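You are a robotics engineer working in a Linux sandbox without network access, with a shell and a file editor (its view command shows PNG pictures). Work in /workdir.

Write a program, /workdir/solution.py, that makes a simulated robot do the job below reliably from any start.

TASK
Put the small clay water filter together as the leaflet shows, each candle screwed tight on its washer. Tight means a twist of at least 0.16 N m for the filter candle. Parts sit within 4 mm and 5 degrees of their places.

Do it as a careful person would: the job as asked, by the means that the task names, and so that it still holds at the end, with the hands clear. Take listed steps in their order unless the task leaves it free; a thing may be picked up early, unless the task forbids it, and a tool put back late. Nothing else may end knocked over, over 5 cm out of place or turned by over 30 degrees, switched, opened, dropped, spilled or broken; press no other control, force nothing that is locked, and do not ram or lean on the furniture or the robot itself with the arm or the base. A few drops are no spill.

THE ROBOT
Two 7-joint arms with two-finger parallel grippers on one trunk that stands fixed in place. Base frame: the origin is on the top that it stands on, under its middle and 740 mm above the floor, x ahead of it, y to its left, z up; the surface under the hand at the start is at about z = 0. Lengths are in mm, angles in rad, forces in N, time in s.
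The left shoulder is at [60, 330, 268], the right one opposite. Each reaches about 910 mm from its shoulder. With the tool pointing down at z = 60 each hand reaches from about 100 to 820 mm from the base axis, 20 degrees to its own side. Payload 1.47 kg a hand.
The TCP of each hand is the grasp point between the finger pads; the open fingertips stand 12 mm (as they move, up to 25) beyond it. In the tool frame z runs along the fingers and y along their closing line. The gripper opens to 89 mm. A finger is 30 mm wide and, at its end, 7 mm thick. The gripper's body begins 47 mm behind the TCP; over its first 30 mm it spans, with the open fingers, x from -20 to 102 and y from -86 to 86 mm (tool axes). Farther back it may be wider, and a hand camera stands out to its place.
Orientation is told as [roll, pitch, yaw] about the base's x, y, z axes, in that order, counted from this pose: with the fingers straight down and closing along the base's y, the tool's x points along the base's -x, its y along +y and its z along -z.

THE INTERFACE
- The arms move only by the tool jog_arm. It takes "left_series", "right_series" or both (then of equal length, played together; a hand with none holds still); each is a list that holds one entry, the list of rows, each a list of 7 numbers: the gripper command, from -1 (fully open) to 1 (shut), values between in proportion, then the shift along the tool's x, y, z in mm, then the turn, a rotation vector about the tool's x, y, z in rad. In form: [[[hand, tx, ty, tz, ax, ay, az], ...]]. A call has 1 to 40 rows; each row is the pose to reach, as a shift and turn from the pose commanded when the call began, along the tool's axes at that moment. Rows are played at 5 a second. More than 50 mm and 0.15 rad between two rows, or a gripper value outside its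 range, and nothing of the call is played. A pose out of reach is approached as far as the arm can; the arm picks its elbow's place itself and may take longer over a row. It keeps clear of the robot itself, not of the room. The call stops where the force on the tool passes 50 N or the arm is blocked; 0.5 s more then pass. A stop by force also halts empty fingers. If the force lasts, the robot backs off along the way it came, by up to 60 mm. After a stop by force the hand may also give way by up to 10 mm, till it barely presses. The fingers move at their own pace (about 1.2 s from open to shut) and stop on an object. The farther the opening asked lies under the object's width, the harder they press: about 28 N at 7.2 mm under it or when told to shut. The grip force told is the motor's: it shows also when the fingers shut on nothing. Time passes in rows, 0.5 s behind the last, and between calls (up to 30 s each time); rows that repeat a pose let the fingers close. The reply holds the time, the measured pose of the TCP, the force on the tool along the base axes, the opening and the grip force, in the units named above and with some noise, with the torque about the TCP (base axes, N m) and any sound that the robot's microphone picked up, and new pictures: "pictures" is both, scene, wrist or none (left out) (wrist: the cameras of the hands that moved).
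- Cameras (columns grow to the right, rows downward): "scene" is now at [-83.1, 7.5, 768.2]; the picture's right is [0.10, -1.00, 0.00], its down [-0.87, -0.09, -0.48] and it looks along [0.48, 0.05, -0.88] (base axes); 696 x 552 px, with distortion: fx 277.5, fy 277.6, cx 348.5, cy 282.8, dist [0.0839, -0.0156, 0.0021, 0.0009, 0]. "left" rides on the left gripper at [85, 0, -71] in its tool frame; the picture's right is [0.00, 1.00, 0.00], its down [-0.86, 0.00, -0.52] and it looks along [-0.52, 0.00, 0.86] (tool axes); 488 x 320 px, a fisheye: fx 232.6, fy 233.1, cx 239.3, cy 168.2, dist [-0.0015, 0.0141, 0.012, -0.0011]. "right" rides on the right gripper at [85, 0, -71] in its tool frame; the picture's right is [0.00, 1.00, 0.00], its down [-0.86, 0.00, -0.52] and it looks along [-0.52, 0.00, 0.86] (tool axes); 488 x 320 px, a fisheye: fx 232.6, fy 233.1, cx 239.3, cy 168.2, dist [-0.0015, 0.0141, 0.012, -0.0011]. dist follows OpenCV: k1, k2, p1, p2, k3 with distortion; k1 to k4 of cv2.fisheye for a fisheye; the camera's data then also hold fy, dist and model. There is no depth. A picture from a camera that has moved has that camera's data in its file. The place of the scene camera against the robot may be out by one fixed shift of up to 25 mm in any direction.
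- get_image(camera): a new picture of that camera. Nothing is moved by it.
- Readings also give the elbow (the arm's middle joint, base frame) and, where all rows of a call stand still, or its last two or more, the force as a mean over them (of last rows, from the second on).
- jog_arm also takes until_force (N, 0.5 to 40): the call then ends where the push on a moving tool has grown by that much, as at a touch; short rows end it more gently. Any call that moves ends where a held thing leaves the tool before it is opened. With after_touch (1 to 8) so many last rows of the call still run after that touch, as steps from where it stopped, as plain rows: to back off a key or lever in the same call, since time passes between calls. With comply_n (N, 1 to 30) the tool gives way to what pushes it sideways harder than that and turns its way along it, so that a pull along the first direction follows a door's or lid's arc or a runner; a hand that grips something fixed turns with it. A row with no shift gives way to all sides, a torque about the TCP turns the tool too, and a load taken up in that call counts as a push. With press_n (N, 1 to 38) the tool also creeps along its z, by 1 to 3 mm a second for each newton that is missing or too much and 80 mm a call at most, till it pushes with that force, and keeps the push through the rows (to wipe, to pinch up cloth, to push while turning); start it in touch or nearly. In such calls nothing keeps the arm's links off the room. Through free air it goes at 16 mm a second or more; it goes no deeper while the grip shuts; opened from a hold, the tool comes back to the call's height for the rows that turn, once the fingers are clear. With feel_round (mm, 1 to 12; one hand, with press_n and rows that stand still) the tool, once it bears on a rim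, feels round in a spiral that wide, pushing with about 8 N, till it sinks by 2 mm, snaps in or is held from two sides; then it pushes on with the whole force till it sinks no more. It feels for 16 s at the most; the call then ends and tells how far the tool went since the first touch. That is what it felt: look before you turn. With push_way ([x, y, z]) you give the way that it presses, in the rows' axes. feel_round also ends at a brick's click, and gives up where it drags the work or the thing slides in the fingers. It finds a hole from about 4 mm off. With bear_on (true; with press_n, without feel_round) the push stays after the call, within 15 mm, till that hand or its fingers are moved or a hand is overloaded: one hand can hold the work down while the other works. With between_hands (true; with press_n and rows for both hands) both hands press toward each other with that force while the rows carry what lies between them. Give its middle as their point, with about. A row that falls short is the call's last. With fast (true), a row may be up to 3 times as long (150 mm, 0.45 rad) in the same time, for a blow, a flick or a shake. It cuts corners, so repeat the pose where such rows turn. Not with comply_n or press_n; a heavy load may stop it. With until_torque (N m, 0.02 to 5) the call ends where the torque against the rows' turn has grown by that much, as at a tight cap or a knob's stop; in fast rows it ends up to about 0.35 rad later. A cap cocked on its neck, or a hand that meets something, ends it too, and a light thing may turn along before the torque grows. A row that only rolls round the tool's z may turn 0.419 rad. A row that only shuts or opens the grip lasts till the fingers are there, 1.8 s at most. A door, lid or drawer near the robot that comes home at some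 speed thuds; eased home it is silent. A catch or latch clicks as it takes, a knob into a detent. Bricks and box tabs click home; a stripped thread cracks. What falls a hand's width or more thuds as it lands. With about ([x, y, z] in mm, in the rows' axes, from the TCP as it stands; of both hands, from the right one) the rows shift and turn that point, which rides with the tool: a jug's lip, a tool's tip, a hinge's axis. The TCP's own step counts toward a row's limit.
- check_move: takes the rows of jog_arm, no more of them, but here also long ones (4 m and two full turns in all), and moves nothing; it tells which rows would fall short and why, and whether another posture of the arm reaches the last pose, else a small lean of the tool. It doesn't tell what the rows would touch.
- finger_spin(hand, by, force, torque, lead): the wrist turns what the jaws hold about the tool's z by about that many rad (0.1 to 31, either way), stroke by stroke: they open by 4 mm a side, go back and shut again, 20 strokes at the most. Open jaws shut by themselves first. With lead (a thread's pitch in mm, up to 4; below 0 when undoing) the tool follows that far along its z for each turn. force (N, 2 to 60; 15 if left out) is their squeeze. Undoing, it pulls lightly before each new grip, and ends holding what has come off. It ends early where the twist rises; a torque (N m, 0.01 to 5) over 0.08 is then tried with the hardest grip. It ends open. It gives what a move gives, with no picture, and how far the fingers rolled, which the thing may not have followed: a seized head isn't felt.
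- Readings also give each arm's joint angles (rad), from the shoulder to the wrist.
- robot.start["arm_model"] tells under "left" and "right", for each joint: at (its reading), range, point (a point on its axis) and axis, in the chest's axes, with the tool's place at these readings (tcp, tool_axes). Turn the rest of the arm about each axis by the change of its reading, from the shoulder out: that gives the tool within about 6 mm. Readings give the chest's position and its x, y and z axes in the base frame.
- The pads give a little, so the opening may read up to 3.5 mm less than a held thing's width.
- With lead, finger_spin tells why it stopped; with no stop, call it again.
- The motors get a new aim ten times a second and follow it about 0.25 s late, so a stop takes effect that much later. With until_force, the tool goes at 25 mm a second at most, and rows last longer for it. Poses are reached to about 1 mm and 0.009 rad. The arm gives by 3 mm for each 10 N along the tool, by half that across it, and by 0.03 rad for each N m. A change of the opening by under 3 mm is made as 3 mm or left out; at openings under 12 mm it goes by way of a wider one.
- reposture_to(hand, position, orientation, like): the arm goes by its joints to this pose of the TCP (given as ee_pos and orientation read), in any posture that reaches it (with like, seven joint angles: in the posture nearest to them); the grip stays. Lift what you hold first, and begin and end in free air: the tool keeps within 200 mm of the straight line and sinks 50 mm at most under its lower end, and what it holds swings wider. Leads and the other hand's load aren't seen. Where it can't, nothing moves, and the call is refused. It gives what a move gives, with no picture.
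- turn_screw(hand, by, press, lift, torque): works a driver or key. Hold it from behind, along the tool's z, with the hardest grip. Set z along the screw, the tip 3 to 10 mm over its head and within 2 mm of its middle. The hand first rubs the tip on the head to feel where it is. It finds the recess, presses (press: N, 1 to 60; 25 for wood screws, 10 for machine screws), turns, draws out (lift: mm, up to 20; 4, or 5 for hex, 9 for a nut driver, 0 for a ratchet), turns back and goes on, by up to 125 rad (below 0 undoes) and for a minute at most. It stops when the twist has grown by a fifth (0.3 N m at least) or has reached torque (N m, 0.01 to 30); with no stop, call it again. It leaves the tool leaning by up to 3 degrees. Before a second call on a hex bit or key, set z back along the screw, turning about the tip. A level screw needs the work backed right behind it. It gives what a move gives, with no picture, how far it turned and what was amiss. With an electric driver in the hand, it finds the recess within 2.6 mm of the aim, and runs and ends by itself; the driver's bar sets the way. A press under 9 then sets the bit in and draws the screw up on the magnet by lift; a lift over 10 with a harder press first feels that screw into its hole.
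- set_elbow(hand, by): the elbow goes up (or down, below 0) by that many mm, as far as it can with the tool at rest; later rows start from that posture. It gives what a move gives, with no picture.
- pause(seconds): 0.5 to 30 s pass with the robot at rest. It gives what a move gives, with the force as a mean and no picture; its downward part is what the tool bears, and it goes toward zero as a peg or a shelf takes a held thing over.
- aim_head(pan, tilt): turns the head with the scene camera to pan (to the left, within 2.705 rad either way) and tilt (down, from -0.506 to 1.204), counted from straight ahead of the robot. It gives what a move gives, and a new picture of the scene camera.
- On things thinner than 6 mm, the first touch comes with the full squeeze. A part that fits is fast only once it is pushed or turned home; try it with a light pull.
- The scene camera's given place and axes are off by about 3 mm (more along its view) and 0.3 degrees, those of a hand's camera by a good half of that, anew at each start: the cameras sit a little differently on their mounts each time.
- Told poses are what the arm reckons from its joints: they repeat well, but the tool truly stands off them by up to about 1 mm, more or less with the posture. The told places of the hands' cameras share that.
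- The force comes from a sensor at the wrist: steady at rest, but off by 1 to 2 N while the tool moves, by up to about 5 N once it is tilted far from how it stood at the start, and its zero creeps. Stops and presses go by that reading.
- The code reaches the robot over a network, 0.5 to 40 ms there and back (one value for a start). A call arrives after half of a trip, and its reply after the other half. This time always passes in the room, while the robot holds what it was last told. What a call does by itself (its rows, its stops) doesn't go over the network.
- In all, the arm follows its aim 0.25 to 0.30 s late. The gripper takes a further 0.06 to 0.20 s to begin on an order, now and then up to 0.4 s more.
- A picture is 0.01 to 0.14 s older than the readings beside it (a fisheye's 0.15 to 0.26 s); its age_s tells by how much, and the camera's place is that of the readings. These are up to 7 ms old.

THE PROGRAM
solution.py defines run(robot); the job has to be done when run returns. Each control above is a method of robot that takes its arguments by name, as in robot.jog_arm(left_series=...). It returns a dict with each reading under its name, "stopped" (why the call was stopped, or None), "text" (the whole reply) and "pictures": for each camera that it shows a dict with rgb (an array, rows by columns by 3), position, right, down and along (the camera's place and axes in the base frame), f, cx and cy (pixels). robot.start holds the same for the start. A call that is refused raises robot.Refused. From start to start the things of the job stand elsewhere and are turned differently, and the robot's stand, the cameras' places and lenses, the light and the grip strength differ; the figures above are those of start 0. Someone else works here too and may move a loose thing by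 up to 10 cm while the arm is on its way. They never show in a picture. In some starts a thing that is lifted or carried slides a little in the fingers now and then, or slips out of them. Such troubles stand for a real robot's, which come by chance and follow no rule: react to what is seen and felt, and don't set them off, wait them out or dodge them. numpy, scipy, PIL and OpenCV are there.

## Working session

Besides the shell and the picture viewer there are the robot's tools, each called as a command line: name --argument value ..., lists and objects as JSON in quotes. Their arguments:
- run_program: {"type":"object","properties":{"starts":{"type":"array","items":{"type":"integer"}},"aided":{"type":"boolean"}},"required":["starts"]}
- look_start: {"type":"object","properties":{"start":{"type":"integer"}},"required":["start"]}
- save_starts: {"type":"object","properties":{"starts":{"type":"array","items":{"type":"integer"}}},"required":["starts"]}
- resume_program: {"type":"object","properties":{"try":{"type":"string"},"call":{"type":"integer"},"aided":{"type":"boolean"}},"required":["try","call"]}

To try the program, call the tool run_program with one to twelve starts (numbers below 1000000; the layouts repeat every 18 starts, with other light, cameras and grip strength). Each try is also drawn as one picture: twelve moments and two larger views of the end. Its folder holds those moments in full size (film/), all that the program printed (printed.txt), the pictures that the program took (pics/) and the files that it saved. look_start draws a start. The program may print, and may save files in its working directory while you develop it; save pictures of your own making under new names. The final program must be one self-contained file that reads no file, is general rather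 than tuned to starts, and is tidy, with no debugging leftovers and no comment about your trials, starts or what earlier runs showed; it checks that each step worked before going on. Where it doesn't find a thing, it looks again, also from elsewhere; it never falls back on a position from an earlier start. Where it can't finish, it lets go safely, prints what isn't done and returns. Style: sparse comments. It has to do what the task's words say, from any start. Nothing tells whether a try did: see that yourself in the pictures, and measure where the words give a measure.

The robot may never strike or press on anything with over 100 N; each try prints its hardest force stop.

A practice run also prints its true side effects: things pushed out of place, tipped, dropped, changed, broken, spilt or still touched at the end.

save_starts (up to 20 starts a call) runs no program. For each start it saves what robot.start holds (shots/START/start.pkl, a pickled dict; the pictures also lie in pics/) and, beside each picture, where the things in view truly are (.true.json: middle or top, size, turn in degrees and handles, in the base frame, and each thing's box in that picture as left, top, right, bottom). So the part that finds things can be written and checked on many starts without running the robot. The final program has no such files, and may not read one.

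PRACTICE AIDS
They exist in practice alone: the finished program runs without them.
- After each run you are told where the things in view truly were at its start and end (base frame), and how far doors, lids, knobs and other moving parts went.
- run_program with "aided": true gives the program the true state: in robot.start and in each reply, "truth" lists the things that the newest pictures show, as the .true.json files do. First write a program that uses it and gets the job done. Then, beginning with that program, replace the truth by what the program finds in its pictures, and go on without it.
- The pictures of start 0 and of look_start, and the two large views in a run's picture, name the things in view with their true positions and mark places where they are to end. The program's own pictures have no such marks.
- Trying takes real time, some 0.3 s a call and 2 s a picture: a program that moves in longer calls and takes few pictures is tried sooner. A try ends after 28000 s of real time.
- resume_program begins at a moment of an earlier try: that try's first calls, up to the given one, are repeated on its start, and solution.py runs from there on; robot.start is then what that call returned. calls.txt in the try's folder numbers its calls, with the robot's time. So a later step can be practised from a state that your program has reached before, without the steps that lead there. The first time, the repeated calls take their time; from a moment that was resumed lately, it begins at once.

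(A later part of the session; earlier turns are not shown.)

```bash
cd /workdir && wc -l src/*.py dev/harness.py && cat build.sh && cat src/a_geometry.py
```

```text
  357 src/a_geometry.py
  418 src/b_vision.py
  269 src/c_motion.py
  420 src/d_cell.py
  344 src/e_steps.py
  109 dev/harness.py
 1917 total
#!/bin/bash
# usage: build.sh final | build.sh [LAST [RUN STEP]]
cd /workdir
cat src/a_geometry.py src/b_vision.py src/c_motion.py src/d_cell.py src/e_steps.py > solution.py
if [ "$1" != final ]; then
  if [ -n "$2" ]; then R="('$2',$3)"; else R=None; fi
  printf "\nLAST=${1:-99}; RESUME=$R\n" >> solution.py; cat dev/harness.py >> solution.py
fi
python -m py_compile solution.py && python -m pyflakes solution.py 2>/dev/null | head
"""Assembles the clay water filter: plate, washers, candles, sealing ring, upper pot, lid."""
import collections
import contextlib
import functools
import heapq
import itertools

import cv2
import numpy as np
from numpy.linalg import norm
from scipy.spatial.transform import Rotation

UP = np.array([0.0, 0.0, 1.0])
FINGERS_DOWN = np.diag([-1.0, 1.0, -1.0])
HANDS = ("left", "right")
FULL_OPEN = 88.9
BOARD_TOP = 12.0
STUD_CIRCLE, STUD_TOP, PLATE_FLOOR, STUD_ENTRY = 42.3, 29.0, 12.0, 6.5
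STUD_LENGTH = STUD_TOP - PLATE_FLOOR
TAP_HEIGHT, LID_SPIGOT, PLATE_LEAD = 74.0, 9.0, 0.6


class Failed(Exception):
    """A step did not work."""


class Blocked(Failed):
    """There is no room for the hand."""


class Askew(Failed):
    """A thing lies badly in the hand."""


class Lost(Failed):
    """A thing isn't near where it was."""

    def __init__(self, thing):
        super().__init__(f"the {thing.kind} isn't where it was")
        self.thing = thing


# ---------------------------------------------------------------- geometry

def unit(v):
    v = np.asarray(v, float)
    return v / (norm(v, axis=-1, keepdims=True) + 1e-12)


def turn(rotvec):
    return Rotation.from_rotvec(rotvec).as_matrix()


def rotvec(R):
    return Rotation.from_matrix(R).as_rotvec()


def wrap(angle, period=2 * np.pi):
    return (angle + period / 2) % period - period / 2


def heading(angle):
    angle = np.asarray(angle, float)
    return np.stack([np.cos(angle), np.sin(angle), np.zeros_like(angle)], -1)


def bearing(v):
    return np.arctan2(v[..., 1], v[..., 0])


def flat(v):
    return np.asarray(v, float) * [1, 1, 0]


def degrees_between(a, b):
    return np.degrees(np.arccos(np.clip(np.sum(unit(a) * unit(b), -1), -1, 1)))


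def swing(a, b):
    """The least rotation that takes direction a to direction b."""
    normal = np.cross(a, b)
    if norm(normal) < 1e-9:
        normal = np.cross(a, [0.6, 0.8, 0.1])
    return turn(unit(normal) * np.radians(degrees_between(a, b)))


def down(yaw):
    return turn(UP * yaw) @ FINGERS_DOWN


def fan(count):
    return np.arange(count) * 2 * np.pi / count


def between(a, b, step=20.0, angle=0.1):
    """Evenly spaced poses after pose a, up to and including pose b."""
    spin = rotvec(a[1].T @ b[1])
    n = max(1, int(np.ceil(max(norm(b[0] - a[0]) / step, norm(spin) / angle) - 1e-6)))
    return [(a[0] + (b[0] - a[0]) * k / n, a[1] @ turn(spin * k / n)) for k in range(1, n + 1)]


def box_gap(*outside):
    """Signed distance to a box, from the signed distances to its slabs."""
    outside = np.stack(np.broadcast_arrays(*outside))
    return norm(np.maximum(outside, 0), axis=0) + np.minimum(outside.max(0), 0)


# ---------------------------------------------------------------- things

STUDS = heading(fan(3)) * STUD_CIRCLE + UP * STUD_TOP

# Bodies of revolution: (colour, [(height, inner radius, outer radius), ...]) for each section.
SHAPES = {
    "lower pot": [("clay", [(0, 60, 70), (18, 66, 77), (50, 76, 87.5), (112, 75, 87.5), (130, 69, 81.5), (144, 67.5, 80)])],
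    "upper pot": [("clay", [(0, 72.5, 77.5), (13, 72.5, 78.5), (42, 77, 85), (88, 78, 86), (117, 73.7, 81.2)])],
    "lid": [("clay", [(0, 0, 70), (9, 0, 70)]), ("clay", [(9, 0, 84), (12.3, 0, 84), (24, 0, 20)]),
            ("clay", [(24, 0, 13), (46, 0, 14.5)])],
    "plate": [("white", [(0, 0, 64), (12, 0, 64)]), ("white", [(8, 0, 80), (12, 0, 80)]),
              ("white", [(8, 80.2, 83.8), (30, 80.2, 83.8)])],
    "ring": [("black", [(0, 68.3, 79.3), (4.5, 68.3, 79.3)])],
    "washer": [("red", [(0, 7.4, 18), (4, 7.4, 18)])],
    "candle": [("blue", [(0, 0, 22.5), (15, 0, 22.5)]), ("white", [(15, 0, 22), (84, 0, 22), (90.5, 0, 16)])],
}


class Thing:
    """A part; p is the middle of its underside and R's third column its axis."""

    def __init__(self, kind, p, R=np.eye(3)):
        self.kind, self.p, self.R = kind, np.array(p, float), np.array(R, float)
        self.sections = [(colour, np.array(rows, float)) for colour, rows in SHAPES[kind]]
        self.height = max(rows[-1, 0] for _, rows in self.sections)
        self.radius = max(rows[:, 2].max() for _, rows in self.sections)

    @property
    def axis(self):
        return self.R[:, 2]

    @property
    def tilt(self):
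        return degrees_between(self.axis, UP)

    @property
    def middle(self):
        return self.at(self.height / 2)

    def at(self, height):
        return self.p + self.axis * height

    def copy(self):
        return Thing(self.kind, self.p, self.R)

    def part(self, colour):
        part = self.copy()
        part.sections = [section for section in self.sections if section[0] == colour]
        return part

    def seen_from(self, pose):
        return Thing(self.kind, pose[1].T @ (self.p - pose[0]), pose[1].T @ self.R)

    def carried_to(self, pose):
        return Thing(self.kind, pose[0] + pose[1] @ self.p, pose[1] @ self.R)

    @property
    def studs(self):
        return self.p + STUDS @ self.R.T

    def gap(self, points):
        local = (points - self.p) @ self.R
        r, h = np.hypot(local[..., 0], local[..., 1]), local[..., 2]
        gaps = []
        for _, rows in self.sections:
            levels, inner, outer = rows.T
            side = r - np.interp(h, levels, outer)
            if inner.any():
                side = np.maximum(side, np.interp(h, levels, inner) - r)
            gaps.append(box_gap(side, np.maximum(levels[0] - h, h - levels[-1])))
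        return np.min(gaps, 0)

    def skin(self):
        """Points on the outside."""
        around = heading(fan(16 if self.radius > 30 else 8))
        rings = [around * r + UP * h for _, rows in self.sections for h, _, r in rows]
        return np.vstack(rings + [around * self.radius + UP * self.height / 2]) @ self.R.T + self.p

    def faces(self):
        """Points in the midst of the outer and upper faces, and their normals."""
        around, points, normals = heading(fan(24)), [], []
        for _, rows in self.sections:
            corners = np.vstack([rows[:, [2, 0]], rows[-1, [1, 0]]])
            for (r, h), (dr, dh) in zip(corners, np.diff(corners, axis=0)):
                points.append(around * (r + dr / 2) + UP * (h + dh / 2))
                normals.append(unit(around * dh - UP * dr))
        return np.vstack(points) @ self.R.T + self.p, np.vstack(normals) @ self.R.T


class Balls:
    """An obstacle made of spheres."""

    def __init__(self, centres, radii):
        self.centres = np.array(centres, float)
        self.radii = np.broadcast_to(radii, len(self.centres))

    def gap(self, points):
        square = (points ** 2).sum(-1)[..., None] - 2 * points @ self.centres.T + (self.centres ** 2).sum(-1)
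        return (np.sqrt(np.maximum(square, 0)) - self.radii).min(-1)


class Board:
    """The blue board on the table."""
    HALF = np.array([440.0, 165.0])

    def __init__(self, centre, yaw):
        self.centre, self.axes = flat(centre), heading([yaw, yaw + np.pi / 2])

    def point(self, along, across):
        return self.centre + along * self.axes[0] + across * self.axes[1] + UP * BOARD_TOP

    def inset(self, points):
        return (self.HALF - np.abs((points - self.centre) @ self.axes.T)).min(-1)

    def level(self, point):
        return BOARD_TOP if self.inset(point) > 0 else 0.0

    def gap(self, points):
        z = points[..., 2]
        return np.minimum(z, box_gap(-self.inset(points), z - BOARD_TOP))


class Leaflet:
    """The leaflet on its easel; p is under the middle of its top edge and it faces along yaw."""
    HALF_WIDTH, HEIGHT, FRONT, BACK = 210.0, 265.0, 153.0, 45.0

    def __init__(self, p, yaw):
        self.p, self.yaw, self.axes = flat(p), yaw, heading([yaw, yaw + np.pi / 2])

    def gap(self, points):
        ahead, side = np.moveaxis((points - self.p) @ self.axes.T, -1, 0)
        above = points[..., 2] - self.HEIGHT
        face = (ahead * self.HEIGHT + above * self.FRONT) / np.hypot(self.HEIGHT, self.FRONT)
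        back = (above * self.BACK - ahead * self.HEIGHT) / np.hypot(self.HEIGHT, self.BACK)
        tent = np.where(above > 0, np.hypot(ahead, above), np.maximum(face, back))
        return box_gap(tent, np.abs(side) - self.HALF_WIDTH)


HEAD_POST = Balls([(-10, 0, z) for z in range(30, 800, 50)], 58)


def clearance(spheres, obstacles):
    """The least gap for each set of spheres; spheres is (centres[..., n, 3], radii[n])."""
    centres, radii = spheres
    return np.min([(o.gap(centres) - radii).min(-1) for o in obstacles], 0)


# ---------------------------------------------------------------- the robot's body

def fingertip(width):
    """How far the fingertips stand beyond the TCP."""
    return float(np.interp(width, [0, 20, 35, 44, 60, 75, FULL_OPEN], [24.5, 25, 24.3, 23.4, 20.8, 17, 12]))


def hand_spheres(width):
    tip, half = fingertip(width), width / 2
    link = np.array([half + 26 - 35, tip - 60.7 + 91])
    knuckle = link * 0.75 + np.array([link[1], -link[0]]) * 0.39
    rows = [(88, 0, -81, 21), (68, 0, -106, 12), (48, 0, -120, 12), (0, 44, -169, 13)]
    for side in (-1, 1):
        rows += [(0, side * 14, -135, 37), (0, side * 22, -100, 32), (0, side * 10, -67, 21), (0, side * 30, -67, 21)]
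        rows += [(x, side * 38, -58, 12) for x in (-10, 10)] + [(-43, side * 7, z, 15) for z in (-97, -115)]
        for back, thick in ((3.5, 7), (12, 7), (22, 10), (32, 12)):
            rows += [(x, side * (half + thick / 2), tip - back, thick / 2) for x in (thick / 2 - 15, 0, 15 - thick / 2)]
        for x in (-5, 5):
            rows += [(x, side * (half + 26), tip - 60.7, 10), (x, side * (half + 11), tip - 46, 9),
                     (x, side * (35 + knuckle[0]), knuckle[1] - 91, 10)]
    rows = np.array(rows, float)
    return rows[:, :3], rows[:, 3]


def placed(spheres, p, R):
    """Spheres given in the tool frame, at one pose or at many."""
    return spheres[0] @ np.swapaxes(R, -1, -2) + p[..., None, :], spheres[1]


class Chain:
    """Kinematics of one arm, for many postures at once."""

    def __init__(self, start, hand):
        model, chest = start["arm_model"][hand], np.array(start["chest axes"]).T
        origin = np.array(start["chest position"])
        self.point = np.array(model["point"]) @ chest.T + origin
        self.axis = unit(np.array(model["axis"]) @ chest.T)
        self.cross = np.array([np.cross(np.eye(3), a) for a in self.axis])
        self.tcp = chest @ np.array(model["tcp"]) + origin
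        self.tool = Rotation.from_matrix(chest @ np.array(model["tool_axes"]).T).as_matrix()
        self.zero = np.array(model["at"])
        self.low, self.high = np.array(model["range"]).T
        self.shoulder = self.point[0]
        self.pedestal = Balls([flat(self.shoulder) + UP * z for z in range(30, 300, 50)], 75)

    def forward(self, q):
        """TCP positions, tool axes, joint points and joint axes."""
        q = np.atleast_2d(q)
        R, shift = np.tile(np.eye(3), (len(q), 1, 1)), np.zeros((len(q), 3))
        points, axes = np.empty((2, len(q), 7, 3))
        for i, K in enumerate(self.cross):
            points[:, i], axes[:, i] = R @ self.point[i] + shift, R @ self.axis[i]
            angle = (q[:, i] - self.zero[i])[:, None, None]
            R = R @ (np.eye(3) + np.sin(angle) * K + (1 - np.cos(angle)) * K @ K)
            shift = points[:, i] - R @ self.point[i]
        return R @ self.tcp + shift, R @ self.tool, points, axes

    def solve(self, p, R, q, fixed_swivel=False, steps=40):
        """Joint angles that reach the poses from q by least motion, and which of them do."""
        q = np.array(np.atleast_2d(q), float)
        for _ in range(steps):
            tcp, tool, points, axes = self.forward(q)
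            error = np.hstack([(p - tcp) / 300, rotvec(R @ tool.transpose(0, 2, 1))])
            reached = np.abs(error).max(1) < 1e-3
            if reached.all():
                break
            J = np.concatenate([np.cross(axes, tcp[:, None] - points) / 300, axes], 2)
            if fixed_swivel:
                J[:, 2] = 0
            normal = J.transpose(0, 2, 1) @ J + 2e-4 * np.eye(6)
            step = (J @ np.linalg.solve(normal, error[..., None]))[..., 0]
            q += step * np.minimum(1, 0.4 / (np.abs(step).max(1, keepdims=True) + 1e-9))
        return q, reached

    def allowed(self, q, margin=0.1):
        return ((q > self.low + margin) & (q < self.high - margin)).all(-1) & (q[..., 3] > 0.6) & (q[..., 3] < 3.0)

    def postures(self, p, R, swivels=(0.0,)):
        """Postures for the poses, with the third joint at each of the swivels: (index of the pose, joint angles)."""
        p, R = np.atleast_2d(p), np.reshape(R, (-1, 3, 3))
        wrists = [(0, 1.3), (1.5, 1.3), (-1.5, 1.3), (3.0, -1.0)] if (R[:, 2, 2] > -0.8).any() else [(0, 1.3)]
        seeds = [(-0.6 * swivel, 0.3, swivel, 1.6, *wrist, 0) for swivel in swivels for wrist in wrists]
        index, q = np.tile(np.arange(len(p)), len(seeds)), np.repeat(seeds, len(p), 0)
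        q[:, 0] += self.axis[0, 2] * bearing(p - 200 * R[:, :, 2] - self.shoulder)[index]
        tool, _, axes = self.forward(q)[1:]
        q[:, 6] = np.sum(rotvec(R[index] @ tool.transpose(0, 2, 1)) * axes[:, 6], 1)
        q, reached = self.solve(p[index], R[index], q, fixed_swivel=True)
        q[:, [4, 6]] = wrap(q[:, [4, 6]])
        good = reached & self.allowed(q)
        return index[good], q[good]

    def link_spheres(self, q):
        _, tool, points, axes = self.forward(q)
        shoulder, upper, elbow, wrist, flange = (points[:, i] for i in (1, 2, 3, 4, 6))
        forearm = axes[:, 4] * np.sign(np.sum(axes[:, 4] * (wrist - elbow), 1))[:, None]
        housing = shoulder + axes[:, 1] * 78 * self.axis[0, 2]
        rows = [(housing + (upper - shoulder) * k, 42) for k in (0, 0.1, 0.2, 0.3, 0.45)]
        rows += [(shoulder + (upper - shoulder) * k, 44) for k in (0.25, 0.35, 0.45, 0.6, 0.8, 1)]
        rows += [(elbow + axes[:, 3] * d, 56) for d in (-35, 35)]
        rows += [(wrist - forearm * d, 52) for d in (60, 120, 180, 240, 290)]
        rows += [(wrist + axes[:, 5] * d, 48) for d in (-30, 30)]
        rows += [(flange - tool[:, :, 2] * d, 44) for d in (20, 60, 100)]
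        return np.stack([c for c, _ in rows], 1), np.array([r for _, r in rows], float)
```

```bash
cd /workdir && cat src/c_motion.py && tail -60 solution.py
```

```text
# ---------------------------------------------------------------- motion

SAFE_HEIGHT = 185.0


class Arm:
    """One arm: where it is, what it holds, and collision-checked ways of moving it."""

    def __init__(self, cell, hand):
        self.cell, self.robot, self.hand = cell, cell.robot, hand
        self.chain = Chain(cell.robot.start, hand)
        self.aim = self.pose
        self.opening = FULL_OPEN
        self.held = self.load = None
        self.mount = np.zeros(6)
        (eye, axes), (p, R) = camera_pose(cell.robot.start["pictures"][hand]), self.pose
        self.eye, self.eye_axes, self.sight = R.T @ (eye - p), R.T @ axes, R.T @ axes[:, 2]

    def reading(self, name):
        return np.array(self.cell.reply[f"{self.hand}_{name}"], float)

    @property
    def pose(self):
        return self.reading("ee_pos"), Rotation.from_euler("xyz", self.reading("orientation")).as_matrix() @ FINGERS_DOWN

    @property
    def q(self):
        return self.reading("joint angles")

    @property
    def width(self):
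        return float(self.reading("gripper_width"))

    @property
    def carried(self):
        return self.load.carried_to(self.pose)

    def distance(self, thing):
        return norm(flat(thing.middle - self.chain.shoulder))

    def spheres(self):
        centres, radii = hand_spheres(self.width)
        skin = self.load.skin() if self.load else np.zeros((0, 3))
        return np.vstack([centres, skin]), np.r_[radii, np.zeros(len(skin))]

    @property
    def other(self):
        return next(arm for arm in self.cell.arms if arm is not self)

    def obstacles(self):
        other = self.other
        links, radii = other.chain.link_spheres(other.q)
        rival = [Balls(links[0], radii + 25), Balls(*placed(hand_spheres(other.width), *other.pose)), other.chain.pedestal]
        return self.cell.obstacles() + rival + [HEAD_POST] + ([other.carried] if other.held else [])

    def room(self, q):
        """The least gap between the whole arm and its surroundings, for each posture."""
        obstacles = self.obstacles()
        hand = placed(self.spheres(), *self.chain.forward(q)[:2])
        return np.minimum(clearance(hand, obstacles + [self.chain.pedestal]),
                          clearance(self.chain.link_spheres(q), obstacles))

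    def follow(self, q, poses):
        """The postures that straight moves through the poses lead to, or None if they are out of reach."""
        start = tuple(x[0] for x in self.chain.forward(q)[:2])
        postures = [q]
        for a, b in zip([start] + poses, poses):
            for p, R in between(a, b, 25, 0.15):
                q, reached = self.chain.solve(p, R, q, steps=8)
                if not (reached & self.chain.allowed(q, 0.05)).all():
                    return None
                postures.append(q[0])
        return np.array(postures)

    def play(self, poses, opening=None, **options):
        """Plays the poses as rows; tells whether they ran to their end."""
        if opening is not None:
            self.opening = opening
        grip = float(np.clip(1 - 2 * self.opening / FULL_OPEN, -1, 1))
        for first in range(0, len(poses), 40):
            p0, R0 = self.aim
            part = poses[first:first + 40]
            rows = [[grip, *(R0.T @ (p - p0)).tolist(), *rotvec(R0.T @ R).tolist()] for p, R in part]
            self.cell.reply = self.robot.jog_arm(**{f"{self.hand}_series": [rows]}, **options)
            if self.cell.reply["stopped"] or norm(self.pose[0] - part[-1][0]) > 6:
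                self.aim = self.pose
                return False
            self.aim = part[-1]
        return True

    def line(self, p, R=None, step=30.0, settle=1, **options):
        goal = np.array(p, float), self.aim[1] if R is None else R
        return self.play(between(self.aim, goal, step, min(0.14, step / 150)) + [goal] * settle, **options)

    def shift(self, delta, **options):
        return self.line(self.aim[0] + delta, **options)

    def set_opening(self, opening):
        self.play([self.aim], opening)

    def trim(self, point, goal, tolerance=0.3):
        """Corrects by what a point of the tool falls short of its goal."""
        for _ in range(4):
            p, R = self.pose
            error = flat(goal - p - R @ point)
            if norm(error) < tolerance:
                break
            self.shift(0.8 * error)

    def roll_room(self, sense, q=None):
        """How far the wrist can still roll, clockwise as seen from behind the tool for a positive sense."""
        q = self.q if q is None else q
        return 2.7 - sense * np.sign(self.chain.axis[6] @ self.chain.tool[:, 2]) * q[..., 6]

    def twist(self, angle, pivot, pitch, step, **options):
        """Turns the tool clockwise round the vertical through the pivot, sinking as a thread of that pitch does."""
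        p, R = self.aim
        pivot = pivot + p - self.pose[0] if pitch else p
        poses = [(pivot + turn(-UP * a) @ (p - pivot) - UP * a * pitch / (2 * np.pi), turn(-UP * a) @ R)
                 for a in np.linspace(0, angle, 1 + int(np.ceil(abs(angle) / step)))[1:]]
        return self.play(poses, **options)

    def twisting(self):
        """The torque that resists a clockwise turn."""
        self.cell.reply = self.robot.pause(seconds=0.5)
        return self.reading("moment")[2]

    def rise(self, least=30):
        """Straight up, till the hand and its load are clear."""
        p, R = self.aim
        q, best = self.q, (-np.inf, 0)
        for height in range(10, 220, 10):
            path = self.follow(q, [(p + UP * height, R)])
            if path is None:
                break
            q = path[-1]
            best = max(best, (min(self.room(q)[0], 20) + min(0, height - least) * 10 - height / 100, height))
            if height >= least and best[0] > 15:
                break
        if not self.shift(UP * best[1], step=20):
            raise Failed(f"the {self.hand} hand was stopped going up")

    def route(self, goal, margin):
        """Postures on a free way to the goal, by way of raised ones where needed; None if there is no way."""
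        start = self.q
        stops = [start + (goal - start) * k for k in (0, 0.5, 1)]
        nodes = [start, goal]
        for q in stops:
            nodes += [q + [0, -lean, 0, 0, 0, lean * level, 0] for lean in (0.25, 0.55) for level in (0, 1)]
            nodes += [np.array([q[0], -0.3, 0, 1.75, 0, 1.55, q[6]]), np.array([q[0], -0.45, 0, 1.75, *q[4:]])]
            p, R = self.chain.forward(q)[:2]
            lifted, reached = self.chain.solve(p + np.outer([70, 150, 240, 320], UP), R, [q] * 4, fixed_swivel=True)
            nodes += list(lifted[reached])
        nodes = np.array(nodes)
        room = self.room(nodes)
        fit_to_use = (room > margin) & self.chain.allowed(nodes)
        if self.load and self.load.radius > 30:
            fit_to_use &= self.chain.forward(nodes)[1][:, 2, 2] < -0.97
        usable = {0, 1, *np.flatnonzero(fit_to_use).tolist()}
        queue, done = [(0.0, 0.0, [0])], set()
        while queue:
            _, cost, way = heapq.heappop(queue)
            last = way[-1]
            if last in done:
                continue
            if len(way) > 1:
                before = way[-2]
                k = np.linspace(0, 1, 6 + int(np.abs(nodes[last] - nodes[before])[:4].max() * 30))
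                need = np.minimum(margin, np.minimum(room[before] + 60 * k, room[last] + 60 * (1 - k)) - 2)
                if (self.room(nodes[before] + k[:, None] * (nodes[last] - nodes[before])) < need).any():
                    continue
            if last == 1:
                return list(nodes[way[1:]])
            done.add(last)
            for i in usable - done:
                total = cost + norm(nodes[i] - nodes[last]) + 0.3
                heapq.heappush(queue, (total + norm(nodes[i] - goal), total, way + [i]))
        return None

    def travel(self, goal):
        stops = self.route(goal, 20) or self.route(goal, 12) or self.route(goal, 6)
        if not stops:
            raise Blocked(f"the {self.hand} arm finds no free way")
        for stop in stops:
            start = self.q
            pieces = int(np.ceil((np.abs(stop - start) / [1.1, 1.1, 1.1, 1.1, 1.6, 1.4, 4]).max() + 1e-6))
            for k in range(1, pieces + 1):
                q = start + (stop - start) * k / pieces
                p, R = (x[0] for x in self.chain.forward(q)[:2])
                try:
                    self.cell.reply = self.robot.reposture_to(
                        hand=self.hand, position=p.tolist(), like=q.tolist(),
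                        orientation=Rotation.from_matrix(R @ FINGERS_DOWN).as_euler("xyz").tolist())
                except self.robot.Refused as refusal:
                    raise Failed(f"the {self.hand} arm can't go there: {refusal}") from None
                self.aim = p, R
                if self.cell.reply["stopped"] or norm(self.pose[0] - p) > 6:
                    self.aim = self.pose
                    raise Failed(f"the {self.hand} arm was stopped on its way")

    def choices(self, p, R, cost, margin, q_cost=None):
        """Free postures for the poses, as (index of the pose, joint angles), the cheap and near ones first."""
        for swivels in ((0.0,), (-0.5, 0.5), (-1.0, 1.0)) if len(p) else ():
            index, q = self.chain.postures(p, R, swivels)
            if len(q):
                room = self.room(q)
                total = cost[index] + 0.3 * norm(q - self.q, axis=1) + np.maximum(0, 30 - room) / 15
                total += q_cost(q) if q_cost else 0
                yield from [(index[i], q[i]) for i in np.argsort(total) if room[i] > margin][:25]

    def go(self, p, R, cost, margin=15.0):
        """Goes to the best of the poses."""
        for _, q in self.choices(p, R, cost, margin):
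            return self.travel(q)
        raise Blocked(f"the {self.hand} arm has no free posture there")

    def approach(self, p, R, cost, back, opening, q_cost=None):
        """The best of the poses that can be reached straight from back of it: its index and the posture back of it."""
        obstacles, hand = self.obstacles(), hand_spheres(opening)
        back = np.broadcast_to(back, p.shape)
        nearby = [o for o in obstacles if o.gap(p).min() < 300]
        gap = np.min([clearance(placed(hand, p + back * k + UP * 4, R), nearby) for k in (0, 0.2, 0.45, 0.7)], 0)
        in_reach = norm(p + back - 247 * R[:, :, 2] - self.chain.shoulder, axis=1) < 715
        cost = np.where(in_reach & (gap > 1.5), cost + np.maximum(0, 10 - gap) / 4, np.inf)
        keep = np.argsort(cost)[:min(400, np.isfinite(cost).sum())]
        for i, q in self.choices((p + back)[keep], R[keep], cost[keep], 4, q_cost):
            i = keep[i]
            path = self.follow(q, [(p[i], R[i]), (p[i] + UP * 40, R[i])])
            if path is not None and clearance(self.chain.link_spheres(path), obstacles).min() > 4:
                return i, q
        raise Blocked(f"the {self.hand} hand has no free way in")

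    def park(self):
        side = np.sign(self.chain.shoulder[1])
        ways = side * np.array([0.4, 0.2, 0.0])
        p = flat(self.chain.shoulder) + 240 * heading(ways) + UP * 440
        if norm(self.pose[0] - p, axis=1).min() > 30:
            self.go(p, np.array([down(way + np.pi) for way in ways]), np.arange(3.0))

    def look(self):
        self.cell.reply = self.robot.pause(seconds=0.5)
        return View(self.robot.get_image(camera=self.hand)["pictures"][self.hand], self)

    def view(self, points, distance, slant=0.0, unlike=(), occluders=(), yaws=fan(12)):
        """A picture of the points from about that far, that many degrees from above, and from another side than unlike."""
        target = points.mean(0)
        tilts = (0,) if self.load and self.load.radius > 30 else (0, 0.27, 0.54) if slant < 30 else (-0.3, 0, 0.27)
        sides = (0, -0.55, 0.55) if self.load and self.load.radius > 30 else (0,)
        yaw, tilt, pitch, side, far = np.transpose(list(itertools.product(
            yaws, tilts, (-0.1, 0.08, 0.26, 0.42), sides, (0.85, 1, 1.3, 1.7))))
        R = turn(yaw[:, None] * UP) @ FINGERS_DOWN @ turn(tilt[:, None] * [0, 1, 0])
        ways = np.einsum("nij,njk,k->ni", R, turn(np.column_stack([side, pitch, 0 * side])), self.sight)
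        eyes = target - ways * distance * far[:, None]
        p = eyes - R @ self.eye
        cost = np.abs(degrees_between(ways, -UP) - slant) / 15 + 3 * np.abs(pitch - 0.15) + np.abs(side) + 4 * np.abs(np.log(far))
        for view in unlike:
            cost += np.maximum(0, 25 + 0.7 * slant - degrees_between(ways, target - view.camera()[0])) / 6
        cost += np.maximum(0, SAFE_HEIGHT - p[:, 2]) / 5
        keep = np.argsort(cost)[:400]
        p, R, eyes, points = p[keep], R[keep], eyes[keep], points[::1 + len(points) // 16]
        local = (points - p[:, None]) @ R
        seen = in_sight(self.eye, local, [Balls(*hand_spheres(self.width))] + [self.load] * bool(self.load))
        seen &= in_sight(eyes[:, None], points + 0 * local, [o for o in occluders if o.gap(target) < 200])
        ray = unit(local - self.eye)
        seen &= (np.abs(ray @ np.cross([0, 1, 0], self.sight)) < 0.6) & (ray @ self.sight > 0.6)
        self.go(p, R, cost[keep] + 8 * (1 - seen.mean(1)), 20)
        return self.look()
        arm.held = arm.load = None
        arm.set_opening(GRIPS[thing.kind].release)
        arm.shift(-back * arm.aim[1][:, 2], step=15)
        if arm.room(arm.q)[0] < 15:
            arm.rise(0)

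    def set_aside(self, arm):
        """Puts the load down on a free part of the board."""
        thing = arm.held
        reach = max(thing.radius, thing.height / 2)
        spots = grid(self.board.centre, 460, 15) + UP * BOARD_TOP
        gap, far = self.elbow_room(spots) - reach, [norm(flat(spots - a.chain.shoulder), axis=1) for a in self.arms]
        cost = np.maximum(0, 50 - gap) / 10 + np.maximum(0, np.abs(np.subtract(far, 430)) - 120).sum(0) / 40
        cost += np.maximum(0, 70 - self.board.inset(spots)) / 20
        best = peaks(spots, np.where((gap > 8) & (self.board.inset(spots) > reach), 100 - cost, 0), 40, 12)
        if not best:
            raise Blocked(f"no room to put the {thing.kind} down")
        seats, costs = zip(*[(seat, cost[i]) for i in best for seat in resting(thing.kind, spots[i])])
        seat = self.hover(arm, seats, 60, cost=costs)
        self.snags.append(seat.middle * [1, 1, 0] + UP * BOARD_TOP)
        self.check_load(arm, needed=False)
        self.align(arm, seat, 10, 3)
        if not self.lower(arm, seat, 6, beyond=12):
            arm.shift(UP * 20)
            raise Failed(f"the {thing.kind} came down on something")
        self.snags.pop()
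        self.let_go(arm, 60)
        self.settle(thing)

    def elbow_room(self, spots):
        """How far places on the board are from other things, and from the room that a hand needs at a washer."""
        gaps = [o.gap(spots + UP * h) for o in self.standing() for h in (10, 50, 90)]
        gaps += [norm(flat(spots - t.p), axis=-1) - (50 if t.kind == "washer" else t.radius)
                 for t in self.standing() if isinstance(t, Thing)]
        return np.min(gaps + [norm(spots - snag, axis=-1) for snag in self.snags], 0)

def run(robot):
    np.set_printoptions(precision=1,suppress=True,linewidth=200)
    c=Cell(robot); L,A=c.arms
    L.park()
    P=np.array([451.,214,300])
    A.go(P[None],down(2.0)[None],np.zeros(1))
    r=unit(flat(P-A.chain.shoulder)); B=np.array([r,np.cross(UP,r),UP])
    out=open('e.txt','w')
    def seq(name,moves,**k):
        row=[]
        for m in moves:
            A.shift(np.array(m,float)@B,**k); e=B@(A.pose[0]-A.aim[0]); row.append(f'({e[0]:.1f} {e[1]:.1f} {e[2]:.1f})')
        print(name,' '.join(row),file=out,flush=True)
    seq('still',[(0,0,0)]*3)
    seq('t+.3',[(0,.3,0)]*7)
    seq('t-.3',[(0,-.3,0)]*7)
    seq('r+.3',[(.3,0,0)]*6)
    seq('r-.3',[(-.3,0,0)]*6)
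    seq('t+-2',[(0,2,0),(0,-2,0)]*3)
    seq('t+-2 settle4',[(0,2,0),(0,-2,0)]*3,settle=5)
    seq('down3',[(0,0,-3)]*5)
    seq('down3 uf',[(0,0,-3)]*5,step=1,until_force=3)
    seq('up3',[(0,0,3)]*4)
    seq('down3 t+.3',[(0,.3,-3)]*4+[(0,-.3,-3)]*4)
```

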